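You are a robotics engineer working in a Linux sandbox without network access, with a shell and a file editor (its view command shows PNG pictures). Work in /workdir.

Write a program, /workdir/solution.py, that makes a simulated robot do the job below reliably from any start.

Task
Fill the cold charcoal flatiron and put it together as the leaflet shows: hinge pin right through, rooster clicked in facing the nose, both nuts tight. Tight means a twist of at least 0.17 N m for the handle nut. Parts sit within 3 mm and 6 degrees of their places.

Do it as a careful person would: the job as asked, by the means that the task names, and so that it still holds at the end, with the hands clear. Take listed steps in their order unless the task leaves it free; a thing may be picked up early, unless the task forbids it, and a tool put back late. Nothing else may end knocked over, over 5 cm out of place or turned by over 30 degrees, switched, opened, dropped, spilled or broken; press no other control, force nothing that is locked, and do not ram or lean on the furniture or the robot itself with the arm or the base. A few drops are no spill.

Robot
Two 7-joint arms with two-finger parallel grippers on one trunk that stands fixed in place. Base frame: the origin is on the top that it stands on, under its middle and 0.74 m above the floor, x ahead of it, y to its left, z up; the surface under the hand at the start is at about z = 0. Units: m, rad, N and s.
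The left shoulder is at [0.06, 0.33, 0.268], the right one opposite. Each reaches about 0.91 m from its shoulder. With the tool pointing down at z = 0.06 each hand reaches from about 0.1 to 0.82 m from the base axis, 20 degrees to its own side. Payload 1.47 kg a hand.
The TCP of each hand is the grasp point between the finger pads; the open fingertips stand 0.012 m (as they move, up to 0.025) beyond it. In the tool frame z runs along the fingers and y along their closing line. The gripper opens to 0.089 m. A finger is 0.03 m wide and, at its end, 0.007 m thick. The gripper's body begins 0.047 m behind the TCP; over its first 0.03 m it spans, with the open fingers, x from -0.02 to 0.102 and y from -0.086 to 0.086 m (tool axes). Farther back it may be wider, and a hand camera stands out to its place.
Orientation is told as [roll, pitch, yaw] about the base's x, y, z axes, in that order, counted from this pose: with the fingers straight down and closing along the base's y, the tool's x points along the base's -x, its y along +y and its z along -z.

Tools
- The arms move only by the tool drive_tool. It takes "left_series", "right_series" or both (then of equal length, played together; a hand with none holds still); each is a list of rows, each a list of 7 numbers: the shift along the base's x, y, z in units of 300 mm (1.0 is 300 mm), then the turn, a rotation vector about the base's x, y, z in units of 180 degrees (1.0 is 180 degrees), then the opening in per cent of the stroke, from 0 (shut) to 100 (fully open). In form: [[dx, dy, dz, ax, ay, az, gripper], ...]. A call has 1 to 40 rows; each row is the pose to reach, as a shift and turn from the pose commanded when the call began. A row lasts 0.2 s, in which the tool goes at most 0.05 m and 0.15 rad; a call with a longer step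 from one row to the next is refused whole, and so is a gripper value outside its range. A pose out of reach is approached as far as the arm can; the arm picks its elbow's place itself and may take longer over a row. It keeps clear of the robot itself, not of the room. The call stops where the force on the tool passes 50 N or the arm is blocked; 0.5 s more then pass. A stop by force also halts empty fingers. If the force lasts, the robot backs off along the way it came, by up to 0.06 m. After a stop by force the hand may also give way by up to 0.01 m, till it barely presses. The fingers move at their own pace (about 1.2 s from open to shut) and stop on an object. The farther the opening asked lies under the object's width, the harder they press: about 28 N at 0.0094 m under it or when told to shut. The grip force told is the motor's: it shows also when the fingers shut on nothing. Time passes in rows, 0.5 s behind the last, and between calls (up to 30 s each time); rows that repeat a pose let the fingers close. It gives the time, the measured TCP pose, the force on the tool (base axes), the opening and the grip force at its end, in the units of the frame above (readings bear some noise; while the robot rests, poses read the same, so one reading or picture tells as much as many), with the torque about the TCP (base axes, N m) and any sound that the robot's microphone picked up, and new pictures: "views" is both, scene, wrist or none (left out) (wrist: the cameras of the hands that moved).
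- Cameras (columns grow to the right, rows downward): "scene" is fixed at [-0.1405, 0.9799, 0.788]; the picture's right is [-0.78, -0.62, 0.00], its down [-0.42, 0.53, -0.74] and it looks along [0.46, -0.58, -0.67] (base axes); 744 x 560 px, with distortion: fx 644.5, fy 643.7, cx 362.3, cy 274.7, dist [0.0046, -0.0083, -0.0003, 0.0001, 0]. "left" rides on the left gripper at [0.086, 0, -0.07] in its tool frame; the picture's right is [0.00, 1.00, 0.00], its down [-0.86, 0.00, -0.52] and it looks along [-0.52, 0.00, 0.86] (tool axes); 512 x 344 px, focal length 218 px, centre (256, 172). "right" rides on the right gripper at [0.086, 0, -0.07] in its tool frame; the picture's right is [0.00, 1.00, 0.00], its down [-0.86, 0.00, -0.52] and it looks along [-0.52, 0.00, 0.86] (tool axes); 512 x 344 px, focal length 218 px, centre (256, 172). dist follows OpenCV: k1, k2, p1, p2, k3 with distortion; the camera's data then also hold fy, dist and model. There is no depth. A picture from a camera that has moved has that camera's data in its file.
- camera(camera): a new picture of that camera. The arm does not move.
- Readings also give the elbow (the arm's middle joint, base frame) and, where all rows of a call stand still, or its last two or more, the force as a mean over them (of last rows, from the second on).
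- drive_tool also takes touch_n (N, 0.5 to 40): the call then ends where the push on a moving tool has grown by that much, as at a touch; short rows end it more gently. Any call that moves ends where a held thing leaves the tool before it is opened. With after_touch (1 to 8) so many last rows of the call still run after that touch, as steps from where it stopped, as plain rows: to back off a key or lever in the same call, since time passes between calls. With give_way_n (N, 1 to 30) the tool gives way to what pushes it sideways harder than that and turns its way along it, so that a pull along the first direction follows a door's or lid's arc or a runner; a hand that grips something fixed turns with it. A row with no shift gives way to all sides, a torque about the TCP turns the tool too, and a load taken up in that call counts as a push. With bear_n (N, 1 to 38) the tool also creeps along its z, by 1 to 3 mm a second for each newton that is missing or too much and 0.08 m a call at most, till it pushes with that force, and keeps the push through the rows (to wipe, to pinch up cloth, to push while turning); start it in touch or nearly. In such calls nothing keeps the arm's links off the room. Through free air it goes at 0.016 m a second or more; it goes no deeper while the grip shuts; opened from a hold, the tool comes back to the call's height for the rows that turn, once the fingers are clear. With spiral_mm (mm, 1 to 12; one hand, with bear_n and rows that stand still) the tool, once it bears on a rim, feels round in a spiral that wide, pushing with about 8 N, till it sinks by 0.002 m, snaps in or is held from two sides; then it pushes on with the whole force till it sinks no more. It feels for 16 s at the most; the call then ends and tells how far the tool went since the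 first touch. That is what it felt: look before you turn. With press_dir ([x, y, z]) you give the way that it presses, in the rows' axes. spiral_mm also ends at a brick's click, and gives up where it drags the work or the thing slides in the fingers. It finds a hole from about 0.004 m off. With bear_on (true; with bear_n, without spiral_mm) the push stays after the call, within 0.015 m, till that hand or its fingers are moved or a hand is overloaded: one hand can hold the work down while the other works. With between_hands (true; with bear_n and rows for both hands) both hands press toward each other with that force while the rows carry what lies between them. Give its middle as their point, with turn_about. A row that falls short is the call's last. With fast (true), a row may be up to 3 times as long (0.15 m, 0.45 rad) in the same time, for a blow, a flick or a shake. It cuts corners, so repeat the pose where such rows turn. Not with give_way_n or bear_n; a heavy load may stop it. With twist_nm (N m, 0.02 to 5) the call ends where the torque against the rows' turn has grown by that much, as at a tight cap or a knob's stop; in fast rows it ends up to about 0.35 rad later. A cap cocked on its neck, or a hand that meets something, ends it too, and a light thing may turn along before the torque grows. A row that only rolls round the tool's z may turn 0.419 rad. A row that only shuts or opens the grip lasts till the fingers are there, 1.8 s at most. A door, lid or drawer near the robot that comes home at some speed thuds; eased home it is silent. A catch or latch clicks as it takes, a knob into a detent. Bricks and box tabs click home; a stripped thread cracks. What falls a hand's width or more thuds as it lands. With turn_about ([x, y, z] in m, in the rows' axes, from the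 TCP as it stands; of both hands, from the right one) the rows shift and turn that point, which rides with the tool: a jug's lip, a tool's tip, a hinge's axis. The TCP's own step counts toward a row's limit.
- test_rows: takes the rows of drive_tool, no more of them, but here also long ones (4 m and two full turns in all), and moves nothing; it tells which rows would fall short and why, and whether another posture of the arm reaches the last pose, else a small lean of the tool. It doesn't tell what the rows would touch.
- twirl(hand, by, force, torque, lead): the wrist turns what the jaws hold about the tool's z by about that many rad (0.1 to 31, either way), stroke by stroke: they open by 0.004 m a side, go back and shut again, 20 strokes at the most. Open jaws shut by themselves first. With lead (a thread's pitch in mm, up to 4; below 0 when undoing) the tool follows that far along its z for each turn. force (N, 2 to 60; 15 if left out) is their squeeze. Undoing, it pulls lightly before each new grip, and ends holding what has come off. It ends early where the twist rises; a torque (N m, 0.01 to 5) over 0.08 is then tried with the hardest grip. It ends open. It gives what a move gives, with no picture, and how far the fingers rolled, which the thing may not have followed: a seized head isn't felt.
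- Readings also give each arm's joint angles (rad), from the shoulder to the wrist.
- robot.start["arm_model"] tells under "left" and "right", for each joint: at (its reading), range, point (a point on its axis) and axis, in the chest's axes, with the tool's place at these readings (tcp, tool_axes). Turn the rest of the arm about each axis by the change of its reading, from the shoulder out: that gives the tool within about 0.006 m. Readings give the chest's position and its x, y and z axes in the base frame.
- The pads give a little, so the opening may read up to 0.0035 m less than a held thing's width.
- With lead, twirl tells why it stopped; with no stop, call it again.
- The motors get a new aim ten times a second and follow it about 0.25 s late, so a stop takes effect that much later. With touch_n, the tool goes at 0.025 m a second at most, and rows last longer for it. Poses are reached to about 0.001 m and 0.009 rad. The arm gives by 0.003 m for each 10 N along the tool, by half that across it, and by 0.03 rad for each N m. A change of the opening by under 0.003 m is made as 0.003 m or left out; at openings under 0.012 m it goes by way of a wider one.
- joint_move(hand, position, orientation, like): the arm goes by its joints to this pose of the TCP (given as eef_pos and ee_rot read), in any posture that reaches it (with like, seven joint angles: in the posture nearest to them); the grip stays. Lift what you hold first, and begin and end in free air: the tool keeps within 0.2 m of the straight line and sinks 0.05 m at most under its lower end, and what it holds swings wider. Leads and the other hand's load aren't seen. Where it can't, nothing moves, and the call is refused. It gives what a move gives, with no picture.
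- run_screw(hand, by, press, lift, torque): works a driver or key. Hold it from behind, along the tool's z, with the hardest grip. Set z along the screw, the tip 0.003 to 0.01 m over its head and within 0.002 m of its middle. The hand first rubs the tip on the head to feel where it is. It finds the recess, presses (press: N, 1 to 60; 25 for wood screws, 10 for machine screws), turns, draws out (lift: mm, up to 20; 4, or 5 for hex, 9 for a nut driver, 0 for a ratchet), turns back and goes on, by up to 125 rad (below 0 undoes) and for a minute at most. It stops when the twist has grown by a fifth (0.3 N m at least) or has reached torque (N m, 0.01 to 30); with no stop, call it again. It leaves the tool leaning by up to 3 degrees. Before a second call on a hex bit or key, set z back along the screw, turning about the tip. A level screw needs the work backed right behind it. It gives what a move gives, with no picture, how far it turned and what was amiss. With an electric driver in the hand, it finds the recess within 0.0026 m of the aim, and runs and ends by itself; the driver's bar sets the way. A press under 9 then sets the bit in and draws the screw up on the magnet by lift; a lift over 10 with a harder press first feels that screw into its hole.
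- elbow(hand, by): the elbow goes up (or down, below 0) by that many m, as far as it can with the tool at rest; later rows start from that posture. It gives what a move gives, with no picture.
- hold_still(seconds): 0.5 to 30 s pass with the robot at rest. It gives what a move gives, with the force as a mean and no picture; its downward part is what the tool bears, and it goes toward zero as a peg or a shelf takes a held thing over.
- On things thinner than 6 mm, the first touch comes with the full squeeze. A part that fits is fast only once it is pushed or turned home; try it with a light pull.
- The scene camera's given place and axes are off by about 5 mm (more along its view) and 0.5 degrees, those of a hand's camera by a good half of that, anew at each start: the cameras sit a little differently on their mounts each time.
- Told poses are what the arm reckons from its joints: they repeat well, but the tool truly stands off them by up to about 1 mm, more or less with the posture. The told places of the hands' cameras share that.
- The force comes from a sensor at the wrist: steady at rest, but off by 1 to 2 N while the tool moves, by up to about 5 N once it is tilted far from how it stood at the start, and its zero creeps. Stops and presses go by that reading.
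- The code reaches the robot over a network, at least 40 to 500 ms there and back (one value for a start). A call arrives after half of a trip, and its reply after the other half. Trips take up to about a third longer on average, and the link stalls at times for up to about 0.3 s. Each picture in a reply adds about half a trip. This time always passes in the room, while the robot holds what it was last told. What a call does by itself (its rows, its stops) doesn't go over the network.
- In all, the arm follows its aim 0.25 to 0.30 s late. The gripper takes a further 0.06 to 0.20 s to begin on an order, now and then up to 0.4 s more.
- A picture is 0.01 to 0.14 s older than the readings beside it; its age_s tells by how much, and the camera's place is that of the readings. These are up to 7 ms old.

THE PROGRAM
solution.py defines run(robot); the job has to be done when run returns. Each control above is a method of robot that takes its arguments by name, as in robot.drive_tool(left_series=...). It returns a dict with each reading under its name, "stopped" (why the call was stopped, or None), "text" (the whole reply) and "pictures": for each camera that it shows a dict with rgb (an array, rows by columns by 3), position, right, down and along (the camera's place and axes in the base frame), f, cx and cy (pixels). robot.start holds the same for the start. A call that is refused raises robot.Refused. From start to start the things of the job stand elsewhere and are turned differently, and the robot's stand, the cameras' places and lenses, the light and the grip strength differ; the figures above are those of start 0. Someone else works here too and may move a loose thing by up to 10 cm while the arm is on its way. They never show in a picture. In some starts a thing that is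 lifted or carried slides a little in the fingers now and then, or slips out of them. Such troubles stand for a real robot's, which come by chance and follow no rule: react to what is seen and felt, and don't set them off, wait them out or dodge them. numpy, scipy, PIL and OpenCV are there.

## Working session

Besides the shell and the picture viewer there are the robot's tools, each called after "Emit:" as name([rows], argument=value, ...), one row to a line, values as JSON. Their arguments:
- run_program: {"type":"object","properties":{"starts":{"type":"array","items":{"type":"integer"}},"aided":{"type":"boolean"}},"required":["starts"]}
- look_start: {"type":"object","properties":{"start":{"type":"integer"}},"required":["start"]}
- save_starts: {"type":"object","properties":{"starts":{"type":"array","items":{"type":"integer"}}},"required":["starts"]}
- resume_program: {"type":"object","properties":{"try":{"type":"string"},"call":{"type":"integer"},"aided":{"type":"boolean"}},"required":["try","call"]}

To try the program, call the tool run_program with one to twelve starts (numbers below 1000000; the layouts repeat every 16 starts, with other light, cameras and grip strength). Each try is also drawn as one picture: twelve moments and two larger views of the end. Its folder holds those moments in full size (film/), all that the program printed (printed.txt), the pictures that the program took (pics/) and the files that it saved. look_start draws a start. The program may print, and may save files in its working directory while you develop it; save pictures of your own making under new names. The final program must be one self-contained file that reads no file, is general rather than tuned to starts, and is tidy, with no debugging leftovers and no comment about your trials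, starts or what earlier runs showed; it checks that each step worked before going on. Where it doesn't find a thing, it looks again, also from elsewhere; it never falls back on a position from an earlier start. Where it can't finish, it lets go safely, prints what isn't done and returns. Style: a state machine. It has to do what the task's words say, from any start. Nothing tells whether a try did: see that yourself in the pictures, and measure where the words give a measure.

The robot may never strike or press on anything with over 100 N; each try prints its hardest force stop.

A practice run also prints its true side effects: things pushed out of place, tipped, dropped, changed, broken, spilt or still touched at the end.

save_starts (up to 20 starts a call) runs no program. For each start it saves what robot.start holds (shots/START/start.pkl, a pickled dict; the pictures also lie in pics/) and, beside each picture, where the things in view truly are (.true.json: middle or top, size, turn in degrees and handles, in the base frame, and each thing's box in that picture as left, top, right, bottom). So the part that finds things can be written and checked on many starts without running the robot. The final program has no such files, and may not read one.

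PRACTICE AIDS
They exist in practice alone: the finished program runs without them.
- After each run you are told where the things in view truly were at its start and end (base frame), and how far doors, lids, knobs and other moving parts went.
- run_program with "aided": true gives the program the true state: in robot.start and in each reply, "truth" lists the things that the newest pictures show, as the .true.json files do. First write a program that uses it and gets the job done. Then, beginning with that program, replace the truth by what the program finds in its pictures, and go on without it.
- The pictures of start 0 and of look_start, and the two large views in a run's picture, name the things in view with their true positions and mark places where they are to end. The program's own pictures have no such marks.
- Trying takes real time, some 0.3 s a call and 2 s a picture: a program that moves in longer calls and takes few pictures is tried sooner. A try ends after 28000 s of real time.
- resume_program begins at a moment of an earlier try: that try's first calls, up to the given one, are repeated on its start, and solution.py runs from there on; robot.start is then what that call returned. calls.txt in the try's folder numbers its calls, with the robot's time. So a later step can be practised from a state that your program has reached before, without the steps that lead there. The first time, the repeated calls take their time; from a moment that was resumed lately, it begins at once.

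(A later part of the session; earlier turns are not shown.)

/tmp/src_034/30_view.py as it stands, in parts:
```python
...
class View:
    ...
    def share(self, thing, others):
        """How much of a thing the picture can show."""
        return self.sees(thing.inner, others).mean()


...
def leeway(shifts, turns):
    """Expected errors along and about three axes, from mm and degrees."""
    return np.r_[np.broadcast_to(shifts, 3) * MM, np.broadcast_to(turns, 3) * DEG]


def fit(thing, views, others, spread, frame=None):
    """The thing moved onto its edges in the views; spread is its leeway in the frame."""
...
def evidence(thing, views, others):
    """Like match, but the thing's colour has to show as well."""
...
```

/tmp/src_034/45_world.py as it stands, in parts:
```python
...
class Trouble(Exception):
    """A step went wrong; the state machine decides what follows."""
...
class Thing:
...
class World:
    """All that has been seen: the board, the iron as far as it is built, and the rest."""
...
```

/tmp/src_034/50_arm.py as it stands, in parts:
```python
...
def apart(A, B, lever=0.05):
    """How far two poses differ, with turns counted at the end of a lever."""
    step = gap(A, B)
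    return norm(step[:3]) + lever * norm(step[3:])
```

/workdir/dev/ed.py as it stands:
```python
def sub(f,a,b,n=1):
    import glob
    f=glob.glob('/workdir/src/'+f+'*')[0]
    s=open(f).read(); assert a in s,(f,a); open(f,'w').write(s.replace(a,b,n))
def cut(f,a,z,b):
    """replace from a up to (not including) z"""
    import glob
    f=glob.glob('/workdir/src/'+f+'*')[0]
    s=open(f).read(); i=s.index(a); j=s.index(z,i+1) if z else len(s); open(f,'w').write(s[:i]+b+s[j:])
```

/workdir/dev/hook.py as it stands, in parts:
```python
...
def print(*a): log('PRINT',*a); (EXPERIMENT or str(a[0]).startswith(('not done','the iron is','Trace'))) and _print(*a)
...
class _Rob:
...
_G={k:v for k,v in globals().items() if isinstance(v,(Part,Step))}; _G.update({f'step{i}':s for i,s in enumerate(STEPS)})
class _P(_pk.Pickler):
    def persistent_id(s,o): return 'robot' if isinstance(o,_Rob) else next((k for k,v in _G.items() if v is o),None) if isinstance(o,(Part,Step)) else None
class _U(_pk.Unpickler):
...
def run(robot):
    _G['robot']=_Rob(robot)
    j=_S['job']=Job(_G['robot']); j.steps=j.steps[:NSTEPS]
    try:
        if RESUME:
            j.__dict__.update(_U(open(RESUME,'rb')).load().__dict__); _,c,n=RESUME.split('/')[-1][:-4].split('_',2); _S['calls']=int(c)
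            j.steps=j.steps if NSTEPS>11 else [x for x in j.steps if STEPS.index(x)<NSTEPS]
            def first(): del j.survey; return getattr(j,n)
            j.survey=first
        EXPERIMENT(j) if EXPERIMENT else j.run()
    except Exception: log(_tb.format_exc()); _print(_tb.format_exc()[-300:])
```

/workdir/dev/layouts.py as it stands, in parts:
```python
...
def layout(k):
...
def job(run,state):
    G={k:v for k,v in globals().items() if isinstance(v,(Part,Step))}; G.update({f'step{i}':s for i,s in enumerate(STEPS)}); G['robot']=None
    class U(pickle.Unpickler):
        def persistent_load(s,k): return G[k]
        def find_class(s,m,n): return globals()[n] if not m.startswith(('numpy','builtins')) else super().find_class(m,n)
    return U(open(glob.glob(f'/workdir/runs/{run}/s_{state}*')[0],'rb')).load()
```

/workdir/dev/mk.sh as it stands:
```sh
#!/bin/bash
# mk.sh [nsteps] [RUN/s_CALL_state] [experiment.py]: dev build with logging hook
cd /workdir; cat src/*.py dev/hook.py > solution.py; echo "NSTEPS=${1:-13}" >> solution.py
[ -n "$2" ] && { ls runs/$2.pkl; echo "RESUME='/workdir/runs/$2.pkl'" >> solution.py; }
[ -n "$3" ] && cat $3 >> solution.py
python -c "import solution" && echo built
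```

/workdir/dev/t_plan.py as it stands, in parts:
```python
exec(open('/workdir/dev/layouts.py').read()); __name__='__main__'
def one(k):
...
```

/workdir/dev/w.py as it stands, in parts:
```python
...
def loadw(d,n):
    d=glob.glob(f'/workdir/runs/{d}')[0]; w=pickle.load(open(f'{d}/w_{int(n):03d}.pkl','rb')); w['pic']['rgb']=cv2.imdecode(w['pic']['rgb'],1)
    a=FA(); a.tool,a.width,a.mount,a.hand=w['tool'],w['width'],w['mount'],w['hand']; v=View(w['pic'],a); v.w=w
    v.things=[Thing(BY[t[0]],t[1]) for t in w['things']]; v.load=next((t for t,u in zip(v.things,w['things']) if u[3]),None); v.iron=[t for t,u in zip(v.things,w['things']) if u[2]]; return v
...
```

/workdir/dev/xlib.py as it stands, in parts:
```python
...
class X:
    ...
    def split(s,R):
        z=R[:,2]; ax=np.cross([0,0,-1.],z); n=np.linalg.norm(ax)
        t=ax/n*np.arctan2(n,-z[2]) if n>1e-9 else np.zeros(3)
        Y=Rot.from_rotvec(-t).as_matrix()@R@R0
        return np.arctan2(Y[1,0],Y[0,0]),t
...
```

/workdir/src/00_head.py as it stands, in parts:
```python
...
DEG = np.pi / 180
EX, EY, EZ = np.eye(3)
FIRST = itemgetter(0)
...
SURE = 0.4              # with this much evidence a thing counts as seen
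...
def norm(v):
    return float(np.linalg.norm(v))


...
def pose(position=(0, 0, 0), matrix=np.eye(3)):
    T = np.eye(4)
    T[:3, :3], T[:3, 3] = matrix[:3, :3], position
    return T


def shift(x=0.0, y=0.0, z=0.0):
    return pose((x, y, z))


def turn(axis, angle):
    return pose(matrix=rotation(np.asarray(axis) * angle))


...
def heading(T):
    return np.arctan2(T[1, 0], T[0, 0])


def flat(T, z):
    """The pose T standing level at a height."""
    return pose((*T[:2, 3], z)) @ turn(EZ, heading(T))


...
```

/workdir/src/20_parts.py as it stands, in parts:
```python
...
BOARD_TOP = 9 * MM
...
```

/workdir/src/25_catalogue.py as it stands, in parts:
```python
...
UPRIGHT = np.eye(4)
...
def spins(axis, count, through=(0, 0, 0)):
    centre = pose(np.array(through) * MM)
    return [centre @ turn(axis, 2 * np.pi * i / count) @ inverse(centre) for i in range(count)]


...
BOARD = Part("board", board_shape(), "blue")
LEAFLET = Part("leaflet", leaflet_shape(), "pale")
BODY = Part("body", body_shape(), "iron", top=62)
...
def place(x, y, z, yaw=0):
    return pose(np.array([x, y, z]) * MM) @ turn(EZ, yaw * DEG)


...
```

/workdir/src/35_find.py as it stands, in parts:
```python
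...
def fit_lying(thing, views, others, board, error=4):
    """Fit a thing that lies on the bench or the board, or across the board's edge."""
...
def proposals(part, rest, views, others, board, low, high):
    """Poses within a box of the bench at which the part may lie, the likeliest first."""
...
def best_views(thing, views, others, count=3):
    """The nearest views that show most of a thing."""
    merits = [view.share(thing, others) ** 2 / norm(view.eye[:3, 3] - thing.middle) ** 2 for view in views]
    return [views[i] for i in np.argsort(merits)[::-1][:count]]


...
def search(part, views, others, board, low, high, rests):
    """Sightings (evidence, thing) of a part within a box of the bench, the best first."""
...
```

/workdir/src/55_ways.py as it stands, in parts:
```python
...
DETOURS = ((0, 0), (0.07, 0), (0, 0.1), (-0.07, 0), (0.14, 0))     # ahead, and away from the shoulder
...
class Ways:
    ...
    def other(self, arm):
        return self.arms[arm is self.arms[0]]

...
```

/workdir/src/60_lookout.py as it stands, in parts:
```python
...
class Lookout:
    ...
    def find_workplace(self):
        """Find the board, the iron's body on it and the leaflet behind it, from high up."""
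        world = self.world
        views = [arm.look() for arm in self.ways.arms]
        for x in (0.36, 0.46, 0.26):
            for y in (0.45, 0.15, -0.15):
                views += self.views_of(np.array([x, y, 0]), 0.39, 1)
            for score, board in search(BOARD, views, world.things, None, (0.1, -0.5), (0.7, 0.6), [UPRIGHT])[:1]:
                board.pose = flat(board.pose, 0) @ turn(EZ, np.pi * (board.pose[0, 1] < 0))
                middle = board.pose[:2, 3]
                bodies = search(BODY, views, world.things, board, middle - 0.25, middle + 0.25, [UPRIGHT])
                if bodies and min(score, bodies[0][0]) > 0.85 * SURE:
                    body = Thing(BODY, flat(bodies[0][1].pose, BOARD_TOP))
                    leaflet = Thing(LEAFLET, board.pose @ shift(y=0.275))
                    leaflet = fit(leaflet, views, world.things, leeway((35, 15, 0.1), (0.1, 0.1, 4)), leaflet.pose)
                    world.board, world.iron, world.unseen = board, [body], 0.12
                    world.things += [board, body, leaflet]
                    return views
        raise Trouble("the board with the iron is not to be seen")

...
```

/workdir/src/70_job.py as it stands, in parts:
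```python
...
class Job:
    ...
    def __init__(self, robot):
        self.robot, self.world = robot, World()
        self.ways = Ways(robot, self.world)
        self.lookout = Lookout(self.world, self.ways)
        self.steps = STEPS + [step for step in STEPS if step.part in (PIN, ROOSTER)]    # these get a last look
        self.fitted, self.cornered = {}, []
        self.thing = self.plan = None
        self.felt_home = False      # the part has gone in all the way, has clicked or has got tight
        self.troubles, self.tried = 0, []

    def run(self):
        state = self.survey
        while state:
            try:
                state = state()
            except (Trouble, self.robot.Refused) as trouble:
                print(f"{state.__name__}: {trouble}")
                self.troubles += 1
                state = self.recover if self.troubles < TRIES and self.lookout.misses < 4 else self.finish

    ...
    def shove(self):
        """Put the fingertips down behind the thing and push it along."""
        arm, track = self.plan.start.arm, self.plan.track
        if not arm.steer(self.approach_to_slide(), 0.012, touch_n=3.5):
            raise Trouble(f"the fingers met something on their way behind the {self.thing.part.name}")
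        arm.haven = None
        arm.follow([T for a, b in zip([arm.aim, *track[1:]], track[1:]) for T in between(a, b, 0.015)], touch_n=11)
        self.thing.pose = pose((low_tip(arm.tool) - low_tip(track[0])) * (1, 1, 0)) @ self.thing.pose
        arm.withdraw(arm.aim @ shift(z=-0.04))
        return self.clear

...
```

View /tmp/a.png

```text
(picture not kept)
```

```bash
cd /workdir && cat src/30_view.py && cat > /tmp/t3.py <<'E'
exec(open('/workdir/dev/layouts.py').read())
V=[loadw('053_start78',n) for n in range(1,6)]
T=V[0].things
for g in islice(proposals(BOARD,UPRIGHT,V,T,None,np.array((0.1,-0.5)),(0.7,0.6)),5): print('prop',g[:2,3]*1000,heading(g)/DEG)
for s,b in search(BOARD,V,T,None,(0.1,-0.5),(0.7,0.6),[UPRIGHT]): print(round(s,2),b.pose[:3,3]*1000,heading(b.pose)/DEG)
for yaw in(-90,90):
  b=Thing(BOARD,place(342,250,0,yaw)); near=best_views(b,V,T); s,b=fit_lying(b,near,T,None); print(s,[round(v.share(b,T),2) for v in V],b.pose[:3,3]*1000,evidence(b,V,T))
E
python /tmp/t3.py
```

```text
# --------------------------------------------------------------------------
# Pictures
# --------------------------------------------------------------------------

CAMERA_MOUNT = shift(0.086, 0, -0.07) @ turn(EY, -0.5435) @ turn(EZ, np.pi / 2)
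TINTS = {   # mean and spread of log(red / green), log(green / blue) and log(brightness)
    "blue": ((-0.14, -0.06, 0.15), (0.09, 0.14, 0.8)),
    "coal": ((0.0, 0.0, -0.65), (0.08, 0.12, 0.45)),
    "iron": ((0.0, 0.0, -0.2), (0.08, 0.12, 0.9)),
    "pale": ((0.0, 0.04, 0.4), (0.08, 0.15, 0.7)),
    "rust": ((0.33, 0.28, -0.5), (0.15, 0.17, 0.6)),
    "red": ((0.58, 0.13, -0.2), (0.27, 0.14, 0.8)),
    "brass": ((0.23, 0.92, -0.2), (0.17, 0.38, 1.0))}


def sample(image, uv):
    uv = np.atleast_3d(uv.T).T.astype(np.float32)
    return cv2.remap(image, uv[..., 0], uv[..., 1], cv2.INTER_LINEAR) if uv.size else np.zeros((1, 0))


class View:
    """A hand camera's picture. Its place follows from the tool's pose and the arm's mount."""

    def __init__(self, picture, arm):
        self.rgb, self.focal = np.asarray(picture["rgb"]), picture["f"]
        self.centre = np.array([picture["cx"], picture["cy"]]) - 0.5
        self.arm, self.tool = arm, arm.tool
        self.fingers = gripper_shape(round(arm.width / MM)).solids[:9]

    @property
    def eye(self):
        return self.tool @ self.arm.mount

    def project(self, points):
        seen = apply(inverse(self.eye), points)
        return seen[..., :2] / np.maximum(seen[..., 2:], 1e-4) * self.focal + self.centre

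    def cover(self, solids, T):
        """The pixels that solids at a pose take up."""
        mask = np.zeros(self.rgb.shape[:2], np.uint8)
        for solid in solids:
            corners = np.clip(self.project(apply(T, solid)), -3000, 3000).round().astype(np.int32)
            cv2.fillConvexPoly(mask, cv2.convexHull(corners), 1)
        return mask

    @cached_property
    def clear(self):
        """One where the picture shows the room, zero on the fingers and at its border."""
        mask = 1 - self.cover(self.fingers, self.tool)
        return cv2.erode(mask, np.ones((7, 7), np.uint8), borderValue=0).astype(np.float32)

    @cached_property
    def contrast(self):
        """Brightness and two colour differences, evened out between light and shade."""
        mix = np.array([[0.33, 0.34, 0.33], [1.2, -1.2, 0], [0.5, 0.5, -1]], np.float32)
        return cv2.GaussianBlur(16 * np.sqrt(self.rgb + np.float32(6)) @ mix.T, (0, 0), 0.7)

    @cached_property
    def colours(self):
        """The measures of TINTS, with the grey fingers as the reference for white."""
        mix = np.array([[1, -1, 0], [0, 1, -1], [0.33, 0.34, 0.33]], np.float32)
        colours = np.log(cv2.GaussianBlur(self.rgb.astype(np.float32), (0, 0), 1) + 8) @ mix.T
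        grey = np.median(colours[self.cover(self.fingers[0:8:4], self.tool) > 0], axis=0)
        return colours - np.float32([grey[0], grey[1], np.median(colours[self.clear > 0, 2])])

    def likeness(self, tint, uv):
        mean, spread = np.float32(TINTS[tint])
        return np.exp(-0.5 * (((sample(self.colours, uv) - mean) / spread) ** 2).sum(-1))

    def sees(self, points, things):
        """Which points are in the picture and not behind one of the things."""
        seen = sample(self.clear, self.project(points))[0] > 0.9
        seen[seen] = in_sight(self.eye[:3, 3], points[seen], things)
        return seen

    def share(self, thing, others):
        """How much of a thing the picture can show."""
        return self.sees(thing.inner, others).mean()


# --------------------------------------------------------------------------
# Fitting a shape's edges to pictures
# --------------------------------------------------------------------------

PROFILE_STEP = 0.5   # pixels
SCATTER = np.r_[np.zeros((1, 6)), np.random.default_rng(0).normal(size=(1500, 6))].astype(np.float32)


def firmness(slope):
    """From a picture's slope to how surely it marks an edge."""
    return slope ** 2 / (slope ** 2 + 9)


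class Trace:
    """A thing's visible edge points in a view, and the picture's edges across each of them."""

    def __init__(self, thing, view, others, reach):
        shape, eye = thing.part.shape, view.eye
        facing = shape.facing(apply(inverse(thing.pose), eye[:3, 3]))
        chosen = facing[view.sees(apply(thing.pose, shape.points[facing]), [thing, *others])]
        self.points = apply(thing.pose, shape.points[chosen])
        seen = apply(inverse(eye), self.points)
        slopes, scale = seen[:, :2] / seen[:, 2:], view.focal / seen[:, 2:]
        along = shape.tangents[chosen] @ thing.pose[:3, :3].T @ eye[:3, :3]
        along = (along[:, :2] - slopes * along[:, 2:]) * scale
        across = unit(along)[:, ::-1] * (1, -1)
        self.uv = slopes * view.focal + view.centre
        self.weights = shape.weights[chosen] * shape.spacing * np.linalg.norm(along, axis=1)
        self.rates = np.c_[across, -(across * slopes).sum(1)] * scale @ eye[:3, :3].T
        self.steps = np.arange(-reach, reach + 0.01, PROFILE_STEP)
        self.offsets = self.strengths = np.zeros((0, len(self.steps)))
        if len(chosen):
            self.measure(view, across)

    def measure(self, view, across):
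        steps = np.arange(self.steps[0] - 1, self.steps[-1] + 1.01, PROFILE_STEP)
        line = self.uv[:, None] + across[:, None] * steps[:, None]
        aside = across[:, None, ::-1] * (0.8, -0.8)
        one, other = sample(view.contrast, line + aside), sample(view.contrast, line - aside)
        slope = np.linalg.norm((one + other)[:, 2:] - (one + other)[:, :-2], axis=2) / 2
        askew = np.linalg.norm((one - other)[:, 2:-2], axis=2) / 1.6
        before, here, after = slope[:, :-2], slope[:, 1:-1], slope[:, 2:]
        peak = (here >= before) & (here > after) & (sample(view.clear, line[:, 2:-2]) > 0.5)
        self.strengths = peak * firmness(here) * np.exp(-(2 * askew / (here + 1e-6)) ** 2)
        bend = np.minimum(before - 2 * here + after, -1e-6)
        self.offsets = self.steps + peak * PROFILE_STEP * (before - after) / (2 * bend)

    def motion(self, frame):
        """Pixels across each edge for each unit of the thing's shift and turn in a frame."""
        return np.c_[self.rates @ frame[:3, :3], np.cross(self.points - frame[:3, 3], self.rates) @ frame[:3, :3]]

    def nearest(self, width):
        """For each point the offset of the likeliest edge, and how much that edge counts."""
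        merit = self.strengths * np.exp(-0.5 * (self.offsets / width) ** 2)
        best = (np.arange(len(merit)), merit.argmax(1))
        return self.offsets[best], merit[best] * self.weights

    def gains(self, frame, moves, width):
        """How much edge the thing would meet after each of the moves."""
        kernel = np.exp(-0.5 * ((self.steps[:, None] - self.steps) / width) ** 2).astype(np.float32)
        some = slice(None, None, 1 + len(self.points) // 250)
        table = np.sqrt(np.sqrt(self.strengths[some] ** 4 @ kernel ** 4)) * self.weights[some, None]
        table = np.pad(table, ((0, 0), (1, 1)))
        column = (self.motion(frame)[some].astype(np.float32) @ moves.T - self.steps[0]) / PROFILE_STEP + 1.5
        return np.take_along_axis(table, np.clip(column, 0, len(self.steps) + 1).astype(int), 1).sum(0) * some.step


def moved(T, frame, step):
    return frame @ nudge(UPRIGHT, step) @ inverse(frame) @ T


def leeway(shifts, turns):
    """Expected errors along and about three axes, from mm and degrees."""
    return np.r_[np.broadcast_to(shifts, 3) * MM, np.broadcast_to(turns, 3) * DEG]


def fit(thing, views, others, spread, frame=None):
    """The thing moved onto its edges in the views; spread is its leeway in the frame."""
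    frame = pose(thing.middle) if frame is None else frame
    scale = max(view.focal / norm(thing.middle - view.eye[:3, 3]) for view in views)
    pixels = scale * np.hypot(spread[:3].max(), 0.7 * thing.part.shape.radius * spread[3:].max())
    total = np.zeros(6)

    def traces(reach):
        trial = Thing(thing.part, moved(thing.pose, frame, total))
        return [Trace(trial, view, others, reach) for view in views]

    for share in (1, 0.4, 0.16):
        if pixels * share > 0.5:
            moves, found = SCATTER * np.float32(spread * share), traces(int(2.5 * pixels * share) + 3)
            gains = sum(trace.gains(frame, moves, max(0.8, 0.3 * pixels * share)) for trace in found)
            gains = gains / (sum(trace.weights.sum() for trace in found) + 1e-9)
            total = total + moves[np.argmax(gains - 0.004 * (((total + moves) / spread) ** 2).sum(1))]
    for width in (1.3, 1.0, 0.8, 0.8):
        normal, pull = np.diag(spread ** -2.0), -total / spread ** 2
        for trace in traces(3):
            motion, (offsets, weights) = trace.motion(frame), trace.nearest(width)
            normal += EDGE_WORTH * motion.T @ (motion * weights[:, None])
            pull += EDGE_WORTH * motion.T @ (weights * offsets)
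        total = total + np.linalg.solve(normal, pull)
    return Thing(thing.part, moved(thing.pose, frame, total))


EDGE_WORTH = 0.15   # weight of one pixel's length of edge, as an inverse variance


def match(thing, views, others):
    """From 0 to 1: how well the views show the thing's edges at its pose."""
    traces = [Trace(thing, view, others, 3) for view in views]
    return sum(trace.nearest(1.0)[1].sum() for trace in traces) / (20 + sum(trace.weights.sum() for trace in traces))


def evidence(thing, views, others):
    """Like match, but the thing's colour has to show as well."""
    tint, inner = 0, thing.inner
    for view in views:
        seen = view.sees(inner, others)
        tint = max(tint, view.likeness(thing.part.tint, view.project(inner))[0] @ seen / (seen.sum() + 1))
    return match(thing, views, others) * min(1, 2.2 * tint)


def refit(thing, views, others, spreads, frame=None):
    """The match and the pose of the best fit; a wider leeway has to match clearly better."""
    fits = [fit(thing, views, others, spread, frame) for spread in spreads]
    scores = [match(each, views, others) for each in fits]
    best = np.argmax(scores - 0.04 * np.arange(len(fits)))
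    return scores[best], fits[best].pose


def calibrate(arm, views, things):
    """Adjust a camera's mount, and with it the places of things that stand flat."""
    spread = np.r_[leeway(3, 0.6), np.tile(leeway((10, 10, 0.03), (0.02, 0.02, 5)), len(things))]
    total = np.zeros(len(spread))
    starts = [thing.pose for thing in things]
    for width in (5, 5, 4, 3, 2.5, 2, 1.5, 1.2, 1, 1, 0.8, 0.8):
        normal, pull = np.diag(spread ** -2.0), -total / spread ** 2
        for view, (i, thing) in product(views, enumerate(things)):
            trace = Trace(thing, view, things[:i] + things[i + 1:], int(2 * width) + 1)
            motion = np.zeros((len(trace.points), len(spread)))
            motion[:, :6], motion[:, 6 * i + 6:6 * i + 12] = -trace.motion(view.eye), trace.motion(thing.pose)
            offsets, weights = trace.nearest(width)
            normal += EDGE_WORTH * motion.T @ (motion * weights[:, None])
            pull += EDGE_WORTH * motion.T @ (weights * offsets)
        total = total + np.linalg.solve(normal, pull)
        arm.mount = CAMERA_MOUNT @ nudge(UPRIGHT, total[:6])
        for thing, start, step in zip(things, starts, total[6:].reshape(-1, 6)):
            thing.pose = start @ nudge(UPRIGHT, step)
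prop [346. 250.] 90.37656903765689
prop [346. 496.] 90.37656903765689
prop [346. -26.] 90.37656903765689
prop [586. 298.] 177.74058577405856
prop [580.  28.] -177.7405857740586
0.49 [343.21 490.46   0.3 ] 90.02043000746139
0.48 [343.31 249.91   0.73] 90.05048892735651
0.35 [343.16 -19.75   0.04] 90.18498921018305
0.25 [108.17  12.07   0.06] -179.41236057133221
0.21 [579.35  19.32   0.03] -178.90574474940234
0.15 [108.87 484.94  -0.02] -179.80737875960605
0.14 [582.22 293.76  -0.08] 177.83487660709525
0.12 [ 353.63 -272.41   -0.1 ] -87.40363895472282
0.1 [580.85 543.32  -0.  ] -177.21215547989294
0.652658517474396 [np.float64(0.48), np.float64(0.8), np.float64(0.82), np.float64(0.7), np.float64(0.63)] [343.35 249.89   0.8 ] 0.6556012729582483
0.5321296663608219 [np.float64(0.4), np.float64(0.58), np.float64(0.82), np.float64(0.57), np.float64(0.55)] [343.27 250.     0.72] 0.5255763580734512
```

```bash
cd /workdir && python - <<'E'
exec(open('dev/ed.py').read())
cut('60','''            for score, board in search(BOARD''','''        raise Trouble("the board with''','''            score, board = find_board(views, world.things)
            middle = board.pose[:2, 3]
            bodies = search(BODY, views, world.things, board, middle - 0.15, middle + 0.15, [UPRIGHT])
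            if bodies and min(score, bodies[0][0]) > 0.85 * SURE:
                body = Thing(BODY, flat(bodies[0][1].pose, BOARD_TOP))
                leaflet = Thing(LEAFLET, board.pose @ shift(y=0.275))
                leaflet = fit(leaflet, views, world.things, leeway((35, 15, 0.1), (0.1, 0.1, 4)), leaflet.pose)
                world.board, world.iron, world.unseen = board, [body], 0.12
                world.things += [board, body, leaflet]
                return views
''')
open('src/35_find.py','a').write('''

def find_board(views, others):
    """The likeliest sighting of the board, turned so that its fittings are on the side far from the robot."""
    boards = [Thing(BOARD, flat(board.pose, 0) @ turn(EZ, np.pi * (board.pose[0, 1] < 0)))
              for _, board in search(BOARD, views, others, None, (0.1, -0.5), (0.7, 0.6), [UPRIGHT])]
    return max(((evidence(board, views, others), board) for board in boards), key=FIRST,
               default=(0, Thing(BOARD, UPRIGHT)))
''')
sub('55','''        arm.haven = None
        for move, detour in product([self.carry, self.swing] if arm.load else [self.swing, self.carry], DETOURS):
            if move(arm, goal, posture, detour):
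''','''        arm.haven = None
        for move, detour in product([self.carry, self.swing] if arm.load else [self.swing, self.carry], DETOURS):
            if posture is not None and move(arm, goal, posture, detour):
''')
E
cat > /tmp/t4.py <<'E'
exec(open('/workdir/dev/layouts.py').read()); __name__='__main__'
def one(d):
    r=d.split('/')[-1]
    V=[loadw(r,n) for n in range(1,6)]; T=V[0].things
    if len(V[4].things)>1: return ''
    k=int(r.split('start')[1])%16; w,_=layout(k)
    B=[Thing(BOARD, flat(b.pose, 0) @ turn(EZ, np.pi * (b.pose[0, 1] < 0))) for _, b in search(BOARD, V, T, None, (0.1, -0.5), (0.7, 0.6), [UPRIGHT])]
    S=sorted(((evidence(b,V,T),b) for b in B),key=FIRST)[::-1]; b=S[0][1]; m=b.pose[:2,3]
    bo=search(BODY,V,T,b,m-.15,m+.15,[UPRIGHT])
    return f"{r.replace('start','')} {S[0][0]:.2f}/{S[1][0]:.2f} {apart(b.pose,w.board.pose)*1000:.0f} b{bo[0][0]:.2f}/{bo[1][0] if bo[1:] else 0:.2f} {apart(bo[0][1].pose,w.iron[0].pose)*1000:.0f}"
import multiprocessing as mp,os
D=[d for d in sorted(glob.glob('/workdir/runs/*')) if os.path.exists(d+'/w_005.pkl') and os.path.exists(d+'/s_0_survey.pkl')]
print(' | '.join(o for o in mp.Pool(2).map(one,D) if o))
E
timeout 570 python /tmp/t4.py
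```

```text
028_10 0.49/0.33 2 b0.56/0.19 3 | 028_2 0.55/0.33 2 b0.64/0.19 2 | 030_16 0.58/0.35 4 b0.61/0.17 4 | 030_17 0.59/0.40 2 b0.65/0.17 1 | 030_20 0.54/0.30 3 b0.67/0.22 4 | 030_21 0.44/0.27 3 b0.53/0.15 3 | 030_22 0.64/0.30 2 b0.66/0.18 3 | 030_25 0.52/0.31 2 b0.47/0.18 3 | 030_29 0.49/0.29 2 b0.61/0.18 3 | 030_31 0.49/0.33 4 b0.59/0.24 2 | 032_16 0.58/0.35 4 b0.62/0.17 4 | 032_17 0.56/0.39 2 b0.63/0.17 2 | 032_20 0.52/0.30 3 b0.67/0.21 4 | 032_22 0.63/0.29 2 b0.66/0.18 3 | 032_25 0.52/0.38 2 b0.47/0.16 3 | 032_29 0.40/0.35 6 b0.63/0.18 3 | 032_31 0.59/0.36 3 b0.55/0.21 6 | 034_16 0.56/0.34 4 b0.62/0.17 4 | 034_17 0.56/0.38 2 b0.62/0.14 2 | 034_2 0.56/0.39 2 b0.64/0.19 2 | 034_20 0.50/0.28 3 b0.66/0.20 4 | 034_22 0.63/0.29 2 b0.65/0.18 3 | 034_25 0.52/0.39 3 b0.46/0.16 3 | 034_29 0.48/0.36 1 b0.64/0.17 2 | 034_31 0.60/0.36 3 b0.55/0.21 6 | 035_33 0.47/0.31 3 b0.55/0.17 5 | 035_35 0.50/0.38 2 b0.53/0.13 4 | 035_36 0.36/0.22 8 b0.48/0.19 9 | 035_37 0.46/0.29 4 b0.59/0.15 4 | 035_38 0.51/0.26 2 b0.55/0.19 6 | 035_39 0.59/0.37 3 b0.63/0.19 3 | 035_40 0.46/0.24 11 b0.57/0.17 10 | 035_41 0.61/0.35 2 b0.57/0.18 3 | 035_42 0.67/0.35 1 b0.72/0.21 2 | 035_43 0.49/0.37 4 b0.60/0.17 4 | 035_44 0.43/0.35 5 b0.58/0.21 4 | 035_46 0.62/0.37 1 b0.52/0.17 2 | 037_33 0.46/0.31 3 b0.51/0.16 7 | 037_37 0.47/0.28 3 b0.59/0.15 4 | 037_38 0.49/0.25 2 b0.55/0.19 6 | 037_48 0.52/0.29 4 b0.56/0.15 6 | 037_49 0.58/0.34 0 b0.67/0.14 1 | 037_51 0.54/0.30 2 b0.67/0.15 2 | 037_52 0.69/0.34 1 b0.66/0.19 3 | 037_54 0.32/0.27 3 b0.50/0.15 3 | 037_56 0.56/0.36 2 b0.67/0.17 1 | 037_58 0.35/0.27 4 b0.42/0.16 9 | 037_61 0.47/0.39 5 b0.59/0.17 4 | 037_63 0.54/0.35 5 b0.41/0.18 2 | 053_64 0.45/0.29 4 b0.56/0.19 4 | 053_67 0.59/0.31 2 b0.70/0.15 3 | 053_69 0.30/0.28 4 b0.53/0.19 5 | 053_70 0.39/0.28 5 b0.35/0.14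 6 | 053_71 0.45/0.38 5 b0.54/0.18 3 | 053_72 0.50/0.41 4 b0.56/0.19 5 | 053_73 0.49/0.34 3 b0.53/0.19 5 | 053_75 0.47/0.33 2 b0.48/0.19 1 | 053_77 0.60/0.33 1 b0.78/0.17 1 | 053_78 0.63/0.38 1 b0.58/0.17 3 | 053_86 0.46/0.24 3 b0.51/0.20 6 | 053_89 0.55/0.40 4 b0.57/0.20 4
```

```bash
cd /workdir && grep -n "INSERT rooster" runs/053_start67/log.txt; awk '$1>=455 && $1<=665' runs/053_start67/log.txt | grep -v "touch F" | sed 's/ [0-9]*s / /; s/  */ /g' | cut -c1-175 | head -60
```

```text
178:451 744s INSERT rooster cpu 46
228:588 932s INSERT rooster cpu 48
455 v89 load [0.51, 0.51, 0.57] [ 0.2 0.4 -0. ][-0.9 0.1 0.1] w 0.0368 TRUE d=[0.1 1.1 1.2] yaw -29/-24 tilt 1/2
455 v89 guide [0.69, 0.73] [1. 0.4 0. ][0. 0. 0.2] TRUE d=[-0.5 -1.4 -0.5] yaw -90/-90 tilt 0/0
458 v90 load [0.49, 0.51, 0.57] [-3. 0. 3.8][-0.7 -1.4 0.4] w 0.0368 TRUE d=[-2.8 -3.2 1.6] yaw -29/-25 tilt 2/2
458 v90 guide [0.66, 0.69] [ 0. -0.2 0. ][0. 0. 0.] TRUE d=[-0.7 -1.5 -0.5] yaw -90/-90 tilt 0/0
461 v91 load [0.58, 0.57, 0.57] [ 0.1 -0.1 0.1][-0. -0.1 -0.2] w 0.0368 TRUE d=[-3. -3.3 1.2] yaw -30/-25 tilt 0/4
461 v91 guide [0.69, 0.71] [ 0. -0.1 0. ][0. 0. 0.] TRUE d=[-0.8 -1.5 -0.5] yaw -90/-90 tilt 0/0
474 NOTIN rooster in its block (0, 0, 27) calls 13 [ 0.1 -0.5 26.7][-0.4 0.1 0.1] F [ 0.3 -1.6 -1. ]
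476 v92 load [0.58, 0.58, 0.58] [-0. -0. 0.][ 0.1 -0. 0.1] w 0.0368 TRUE d=[-2.4 -3.7 1.5] yaw -30/-25 tilt 0/4
476 v92 guide [0.72, 0.73] [0. 0. 0.][ 0. 0. -0.] TRUE d=[-0.8 -1.5 -0.5] yaw -90/-90 tilt 0/0
505 NOTIN rooster in its block (0, 0, 27) calls 29 [-0.1 0.4 27.6][-0. 0.5 0. ] F [-0.3 -1.8 -1.1]
507 v93 load [0.58, 0.58, 0.57] [-0. -0.4 -0.1][ 0.6 0.1 -0.5] w 0.0368 TRUE d=[-2.6 -3.3 1.6] yaw -30/-25 tilt 1/5
507 v93 guide [0.69, 0.7] [ 0. -0. 0.][ 0. 0. -0.] TRUE d=[-0.8 -1.5 -0.5] yaw -90/-90 tilt 0/0
510 v94 load [0.57, 0.58, 0.57] [-0. -0. -0.][-0. 0. 0.] w 0.0368 TRUE d=[-2.7 -3.6 1.1] yaw -30/-25 tilt 0/4
510 v94 guide [0.69, 0.71] [-0. 0. -0.][ 0. 0. -0.] TRUE d=[-0.8 -1.5 -0.5] yaw -90/-90 tilt 0/0
564 IN rooster in its block (0, 0, 27) calls 54 [ 3.5 -0.1 4.9][ 0.1 -0.4 -0.1] F [ 0. -1.8 -0.7]
564 RELEASE rooster cpu 47
566 FIND rooster cpu 47
577 v96 in_place True [0.48, 0.48] [-0. 0. 0.][-0. 0. 0.1] TRUE d=[-1. -0.2 0.1] yaw -27/-26 tilt 1/0
577 v96 inspect rooster True 0.48 [367. 418.8 43.1] TRUE d=[-1. -0.2 0.1] yaw -27/-26 tilt 1/0
577 CHOOSE rooster cpu 48
577 plan left rooster 0.0+1.3 open 30,30 lean 1 cpu 0 
577 PICK rooster cpu 48
583 v97 in_place True [0.58, 0.58] [-0. -0.1 0. ][0. 0. 0.4] TRUE d=[-1.1 -0.3 0.1] yaw -26/-26 tilt 1/0
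585 shut to 0.0081
585 LIFT rooster cpu 48
588 v98 load [0.55, 0.55, 0.55] [0.2 0. 0. ][-0. 0.4 -0. ] w 0.0081 TRUE d=[-0.3 -0. -0.2] yaw -27/-27 tilt 1/0
588 INSERT rooster cpu 48
592 v99 load [0.55, 0.57, 0.57] [-0. 0. 0.][-0. 0.3 -0. ] w 0.0081 TRUE d=[-0.7 -1. -0.1] yaw -90/-90 tilt 0/0
592 v99 guide [0.44, 0.63] [ 1.4 1.2 -0. ][ 0. -0. 0.3] TRUE d=[-0.2 -0.4 -0.7] yaw -89/-90 tilt 0/0
595 v100 load [0.57, 0.57, 0.57] [0.1 0. 0. ][-0. 0.4 -0. ] w 0.0081 TRUE d=[-1. -0.6 -0.2] yaw -90/-90 tilt 0/0
595 v100 guide [0.62, 0.63] [ 0. 0. -0.][ 0. 0. -0.] TRUE d=[-0.2 -0.4 -0.7] yaw -89/-90 tilt 0/0
598 v101 load [0.62, 0.6, 0.6] [0.1 0. 0. ][-0. 0.1 -0. ] w 0.0081 TRUE d=[-0.3 -1.1 -0.4] yaw -89/-89 tilt 0/0
598 v101 guide [0.6, 0.61] [ 0. 0.1 -0. ][-0. 0. -0.] TRUE d=[-0.1 -0.4 -0.7] yaw -89/-90 tilt 0/0
601 IN rooster (0, 0, 26) calls 3 [-0.4 0.6 1.9][ 0.2 -0.4 -0.2] F [ 0. -0.9 -0.1]
601 CLICK rooster cpu 49
607 drive_tool heard: snap F [-10.2, -3.5, 24.4] z 0.1108 w 0.0081
608 RELEASE rooster cpu 49
610 FIND rooster cpu 49
621 v103 guide [0.59, 0.6] [-0.9 -0.1 0. ][-0. -0. -0.9] TRUE d=[-0.2 0.5 -0.7] yaw -90/-90 tilt 0/0
621 v103 FITTED rooster True [0.55, 0.55, 0.57] False [-0.5 -0.3 0.1][-0. 0. -0.2] TRUE d=[-0.2 0.1 -0.3] yaw -90/-90 tilt 0/0
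621 CHOOSE rooster cpu 49
621 FIND heat shield cpu 49
631 v105 in_place True [0.75, 0.75] [-0. -0. 0.][-0. 0. 0.] TRUE d=[-0.5 0.2 -0.4] yaw 106/-74 tilt 0/0
631 v105 inspect heat shield True 0.75 [353.5 250.2 14.6] TRUE d=[-0.5 0.2 -0.4] yaw 106/-74 tilt 0/0
631 CHOOSE heat shield cpu 49
631 plan left None 0.0+0.0 open 24,24 lean 0 cpu 4 [370.5 578.7 9. ]
631 PICK heat shield cpu 53
637 v106 in_place True [0.8, 0.8] [-0.3 -0.3 -0. ][ 0. -0. -0.] TRUE d=[-0.8 -0.1 -0.4] yaw 106/-74 tilt 0/0
639 shut to 0.002
639 LIFT heat shield cpu 53
642 v107 load [0.63, 0.65, 0.81] [ 0.2 -0.2 3.6][-0. -0.5 -0. ] w 0.002 TRUE d=[-0.7 0.4 -0.2] yaw -74/-74 tilt 0/1
642 LAY_DOWN heat shield cpu 53
647 RELEASE heat shield cpu 53
649 FIND heat shield cpu 53
660 v109 in_place True [0.78, 0.78] [0. 0. 0.1][-0. -0.1 0. ] TRUE d=[-0.6 -0.3 0. ] yaw 106/106 tilt 1/0
660 v109 inspect heat shield True 0.78 [370.4 578.7 15. ] TRUE d=[-0.6 -0.3 0. ] yaw 106/106 tilt 1/0
660 CHOOSE heat shield cpu 54
660 plan left heat shield 0.0+1.3 open 72,72 lean 1 cpu 0 
660 PICK heat shield cpu 54
```

```bash
cd /workdir && python - <<'E'
exec(open('dev/ed.py').read())
cut('35','def find_board',None,'''def rough_evidence(thing, views, others):
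    """Evidence from cameras that are not yet calibrated: each picture may place the thing a little differently."""
    spread = leeway((4, 4, 0.1), (0.1, 0.1, 0.7))
    return np.mean([evidence(fit(thing, [view], others, spread), [view], others)
                    for view in best_views(thing, views, others)])


def find_standing(part, views, others, board, low, high):
    """The board or the iron's body, if it is to be seen; either end of it may have been taken for the other."""
    poses = [flat(thing.pose, BOARD_TOP if board else 0) @ spin
             for _, thing in search(part, views, others, board, low, high, [UPRIGHT])[:4] for spin in spins(EZ, 2)]
    sightings = [(rough_evidence(Thing(part, T), views, others), Thing(part, T)) for T in poses]
    return max([(SURE, None), *sightings], key=FIRST)[1]
''')
cut('60','''            score, board = find_board''','''                leaflet = Thing(LEAFLET''','''            board = find_standing(BOARD, views, world.things, None, (0.1, -0.5), (0.7, 0.6))
            body = board and find_standing(BODY, views, world.things, board, *board.middle[:2] + [[-0.15], [0.15]])
            if body and board.pose[0, 1] > 0:
''')
E
cat > /tmp/t4.py <<'E'
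exec(open('/workdir/dev/layouts.py').read()); __name__='__main__'
def one(d):
    r=d.split('/')[-1]
    V=[loadw(r,n) for n in range(1,6)]; T=V[0].things
    k=int(r.split('start')[1])%16; w,_=layout(k); o=r.replace('start','')
    def f(part,board,low,high):
        P=[Thing(part,flat(t.pose, BOARD_TOP if board else 0) @ s) for _, t in search(part, V, T, board, low, high, [UPRIGHT])[:4] for s in spins(EZ, 2)]
        return sorted(((rough_evidence(b,V,T),b) for b in P),key=FIRST)[::-1]
    S=f(BOARD,None,(0.1, -0.5), (0.7, 0.6)); b=S[0][1]; bo=f(BODY,b,*b.middle[:2]+[[-.15],[.15]])
    far=[s for s,t in S if norm(t.middle-b.middle)>.05]
    return o,S[0][0],S[1][0],far[0],apart(b.pose,w.board.pose)*1000,bo[0][0],bo[1][0],apart(bo[0][1].pose,w.iron[0].pose)*1000
import multiprocessing as mp,os
D=[d for d in sorted(glob.glob('/workdir/runs/*')) if os.path.exists(d+'/w_005.pkl') and os.path.exists(d+'/s_0_survey.pkl')][17:]
R=mp.Pool(2).map(one,D); A=np.array([r[1:] for r in R]); np.set_printoptions(precision=2)
print(len(A),A.min(0),A.max(0),np.sort(A[:,0]-A[:,1])[:5],np.sort(A[:,0]-A[:,2])[:5],np.sort(A[:,0])[:5],np.sort(A[:,4])[:5],sep='\n')
E
time timeout 570 python /tmp/t4.py
```

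```text
44
[0.53 0.47 0.35 0.46 0.47 0.15 0.45]
[  0.81   0.7    0.61 160.88   0.76   0.24   9.94]
[0.01 0.01 0.02 0.05 0.05]
[0.1  0.11 0.14 0.14 0.15]
[0.53 0.58 0.58 0.58 0.59]
[0.47 0.52 0.54 0.54 0.56]
real	2m53.625s
user	5m37.542s
sys	0m3.955s
```

```bash
cd /workdir && python - <<'E'
exec(open('dev/ed.py').read())
cut('35','def find_standing',None,'''def find_standing(part, views, others, board, low, high):
    """The board, or the iron's body on it, if it is to be seen."""
    poses = [flat(thing.pose, BOARD_TOP if board else 0)
             for _, thing in search(part, views, others, board, low, high, [UPRIGHT])[:4]]
    if part is BOARD:   # its fittings are on the side far from the robot
        poses = [T @ turn(EZ, np.pi * (T[0, 1] < 0)) for T in poses]
    sightings = [(rough_evidence(Thing(part, T), views, others), Thing(part, T)) for T in poses]
    return max([(0.85 * SURE, None), *sightings], key=FIRST)[1]
''')
sub('60',"            if body and board.pose[0, 1] > 0:\n","            if body:\n")
E
for r in 053_start86:"rear nut" ; do awk '/INSERT rear nut|INSERT front nut/{p=1} /TIGHTEN/{p=0} p' runs/${r%%:*}/log.txt | sed 's/ [0-9]*s / /; s/  */ /g; s/drive_tool stopped in row//' | cut -c1-150 ; done; grep -v "touch F" runs/053_start86/log.txt | awk '$1>=80 && $1<=140 || $1>=460 && $1<=510' | sed 's/ [0-9]*s / /; s/  */ /g' | cut -c1-150
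```

```text
686 INSERT front nut cpu 148
691 v130 load [0.49, 0.49, 0.49] [ 0. -0.1 -0. ][-0. 0. -0.] w 0.0231 TRUE d=[-0.3 -1.8 -1.1] yaw -90/-157 tilt 0/0
691 v130 guide [0.64, 0.65] [-0. -0. 0.][0. 0. 0.] TRUE d=[-1.5 0.7 -0.7] yaw -90/-90 tilt 0/0
694 v131 load [0.48, 0.49, 0.49] [-0.1 -0. -0. ][-0. 0. -0.] w 0.0231 TRUE d=[-0.6 -1.7 -1.5] yaw -90/-156 tilt 0/0
694 v131 guide [0.62, 0.63] [-0. 0. 0.][-0. 0. 0.] TRUE d=[-1.5 0.7 -0.7] yaw -90/-90 tilt 0/0
696  12 (left hand): touch F [-0.6, 0.3, -0.6] z 0.1962 w 0.0231
700  7 (left hand): touch F [-0.8, 0.1, -0.5] z 0.1902 w 0.0231
701 IN front nut (0, 0, 24) calls 7 [0.9 0.4 5.2][ 0. 0. -0.1] F [-0.5 0.2 -0.8]
783 INSERT rear nut cpu 150
787 v138 load [0.52, 0.52, 0.52] [0. 0. 0.][0. 0. 0.] w 0.0249 TRUE d=[-1.3 0.9 -1.1] yaw -91/100 tilt 0/0
787 v138 guide [0.58, 0.6] [ 0. -0. -0.][-0. -0. -0.] TRUE d=[-1.1 0.1 -0.7] yaw -91/-91 tilt 0/0
790 v139 load [0.52, 0.52, 0.52] [-0. 0. 0.][0. 0. 0.] w 0.0249 TRUE d=[-1.8 0.1 -1.6] yaw -91/100 tilt 0/0
790 v139 guide [0.56, 0.58] [ 0. -0. -0.][-0. -0. -0.] TRUE d=[-1.2 0.1 -0.7] yaw -91/-91 tilt 0/0
792  12 (left hand): touch F [-0.7, 1.0, -0.7] z 0.1949 w 0.0249
796  4 (left hand): touch F [-0.8, 0.4, 0.1] z 0.1957 w 0.0249
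800  4 (left hand): touch F [-0.8, 0.2, 0.0] z 0.1951 w 0.0249
803 NOTIN rear nut (0, 0, 24) calls 13 [-0.8 0.1 24. ][ 0.2 -0. -0.1] F [-0.1 0.5 -0.7]
805 v140 load [0.54, 0.54, 0.53] [-0. 0. 0.][0. 0. 0.] w 0.0249 TRUE d=[-1.8 0.1 -1.3] yaw -91/100 tilt 0/0
805 v140 guide [0.6, 0.61] [ 0.1 -0. -0. ][0. 0. 0.] TRUE d=[-1.2 0. -0.7] yaw -91/-91 tilt 0/0
807  12 (left hand): touch F [-0.3, 0.1, -0.2] z 0.1953 w 0.0249
811  4 (left hand): touch F [-0.3, 0.6, 0.3] z 0.1954 w 0.0249
815  5 (left hand): touch F [-0.6, 0.6, -0.7] z 0.1945 w 0.0249
819  4 (left hand): touch F [-0.2, 0.2, -0.9] z 0.1948 w 0.0249
823  3 (left hand): touch F [-0.7, 0.9, -0.3] z 0.1951 w 0.0249
827  4 (left hand): touch F [-1.1, 0.5, -0.2] z 0.1951 w 0.0249
831  6 (left hand): touch F [-1.6, -0.4, -1.1] z 0.1895 w 0.0249
832 IN rear nut (0, 0, 24) calls 27 [-0.6 -0.6 4.8][-0.1 0. 0.3] F [-2. -0.2 -1.5]
86 v26 in_place True [0.53, 0.53] [-0. 0. -0.][-0. 0. 0.] TRUE d=[-0.8 0. -0.9] yaw 50/50 tilt 97/98
86 v26 inspect rooster True 0.53 [160.2 289. 16.1] TRUE d=[-0.8 0. -0.9] yaw 50/50 tilt 97/98
86 plan left None DRAG 5.2+5.2 open 6,6 lean 50 cpu 28 [152.4 115.1 17.4]
86 SHOVE grate cpu 89
87 shut to 0.0
92 v27 in_place True [0.44, 0.45] [-0.8 1.1 0. ][ 0. -0. 0.2] TRUE d=[-1.6 1.1 -0.8] yaw 51/50 tilt 97/98
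97 CLEAR grate cpu 90
108 v29 inspect rooster False 0.12 [155.3 203. 16.5] TRUE d=[ 3.3 -12. 3.5] yaw 50/56 tilt 98/90
127 v34 in_place True [0.6, 0.61] [ 0. -0. -0.][-0. -0. -0.] TRUE d=[-0.2 0.3 0. ] yaw 56/56 tilt 89/90
127 v34 inspect rooster True 0.61 [151.8 215.3 13. ] TRUE d=[-0.2 0.3 0. ] yaw 56/56 tilt 89/90
127 plan left None DRAG 0.9+0.9 open 3,3 lean 38 cpu 23 [143.4 130.6 12.8]
127 SHOVE grate cpu 118
128 shut to 0.0
133 v35 in_place True [0.55, 0.55] [ 0.3 0. -0. ][ 0. 0. -0.7] TRUE d=[0. 0.2 0. ] yaw 55/56 tilt 89/90
137 CLEAR grate cpu 118
460 v90 guide [0.63, 0.63] [-0.1 0.1 -0. ][-0. 0. 0.] TRUE d=[-0.7 0.6 -0.4] yaw -90/-90 tilt 0/0
460 v90 FITTED hinge pin True [0.53, 0.54, 0.56] False [-0.2 -1.4 -0.1][-0. 0. -1.2] TRUE d=[-0.9 -0.3 1. ] yaw -1/-91 tilt 0/90
460 CHOOSE hinge pin cpu 131
460 FIND rooster cpu 131
470 v92 in_place True [0.58, 0.58] [ 0. 0. -0.][-0. 0. 0.] TRUE d=[-0.7 0.2 -1.4] yaw 67/67 tilt 90/90
470 v92 inspect rooster True 0.58 [154.3 136.2 11.6] TRUE d=[-0.7 0.2 -1.4] yaw 67/67 tilt 90/90
470 CHOOSE rooster cpu 131
470 plan left None 1.2+1.2 open 40,40 lean 11 cpu 9 [206.3 -11.5 18.1]
470 PICK rooster cpu 140
476 v93 in_place True [0.59, 0.59] [-1.2 0.5 0. ][-0. 0. 0.] TRUE d=[-1.8 0.7 -1.4] yaw 67/67 tilt 90/90
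478 shut to 0.0079
479 TROUBLE pick the fingers did not close on the rooster [0.59, 0.59]
479 PRINT pick: the fingers did not close on the rooster
479 RECOVER rooster cpu 140
480 CLEAR rooster cpu 140
480 FIND rooster cpu 140
491 v95 in_place True [0.54, 0.54] [ 0. 0. -0.][-0. -0. 0.1] TRUE d=[-1.2 -0.2 0.6] yaw 67/68 tilt 91/90
491 v95 inspect rooster True 0.54 [153.8 136.8 13.6] TRUE d=[-1.2 -0.2 0.6] yaw 67/68 tilt 91/90
491 CHOOSE rooster cpu 141
491 plan left rooster in its block 0.6+2.6 open 52,58 lean 29 cpu 0 
491 PICK rooster cpu 141
497 v96 in_place True [0.5, 0.5] [-0.6 0.3 0. ][ 0. -0.1 0.6] TRUE d=[-1.8 0.2 0.6] yaw 68/68 tilt 91/90
499 shut to 0.0367
499 LIFT rooster cpu 141
502 v97 load [0.54, 0.55, 0.57] [ 0.1 -0.1 0.5][ 1. 1.1 -0. ] w 0.0367 TRUE d=[-2.2 1.3 -0.3] yaw 67/68 tilt 90/90
502 INSERT rooster cpu 141
507 v98 load [0.55, 0.54, 0.55] [ 0.1 0.3 -0.1][-0.2 -0.2 -0.3] w 0.0367 TRUE d=[-0.5 0. -0.9] yaw -150/-150 tilt 0/1
507 v98 guide [0.86, 0.87] [-0.1 -0. -0. ][-0. 0. 0.] TRUE d=[-1. -0.6 -0.6] yaw -90/-90 tilt 0/0
510 v99 load [0.57, 0.57, 0.58] [-0. 0. -0.1][ 0. -0.1 -0. ] w 0.0367 TRUE d=[-1. -0. -1.] yaw -150/-149 tilt 0/1
510 v99 guide [0.84, 0.84] [-0.1 -0. -0. ][-0. 0. 0.] TRUE d=[-1. -0.6 -0.6] yaw -90/-90 tilt 0/0
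```

```bash
cd /workdir && python - <<'E'
exec(open('dev/ed.py').read())
sub('70','''        self.robot, self.world = robot, World()
''','''        self.world = World()
        self.mishaps = (Trouble, robot.Refused, ValueError)     # the last from a fit that has nothing to go by
''')
sub('70','except (Trouble, self.robot.Refused) as trouble','except self.mishaps as trouble',2)
E
grep -n "self.robot" src/70_job.py
python - <<'E'
s=open('/workdir/dev/hook.py').read()
s=s.replace("return 'robot' if isinstance(o,_Rob) else","return 'Refused' if o is _G['Refused'] else 'robot' if isinstance(o,_Rob) else").replace("    _G['robot']=_Rob(robot)\n","    _G['robot']=_Rob(robot); _G['Refused']=robot.Refused\n")
open('/workdir/dev/hook.py','w').write(s)
s=open('/workdir/dev/layouts.py').read()
open('/workdir/dev/layouts.py','w').write(s.replace("G['robot']=None","G['robot']=None; G['Refused']=KeyError"))
E
dev/mk.sh 13
```

```text
built
```

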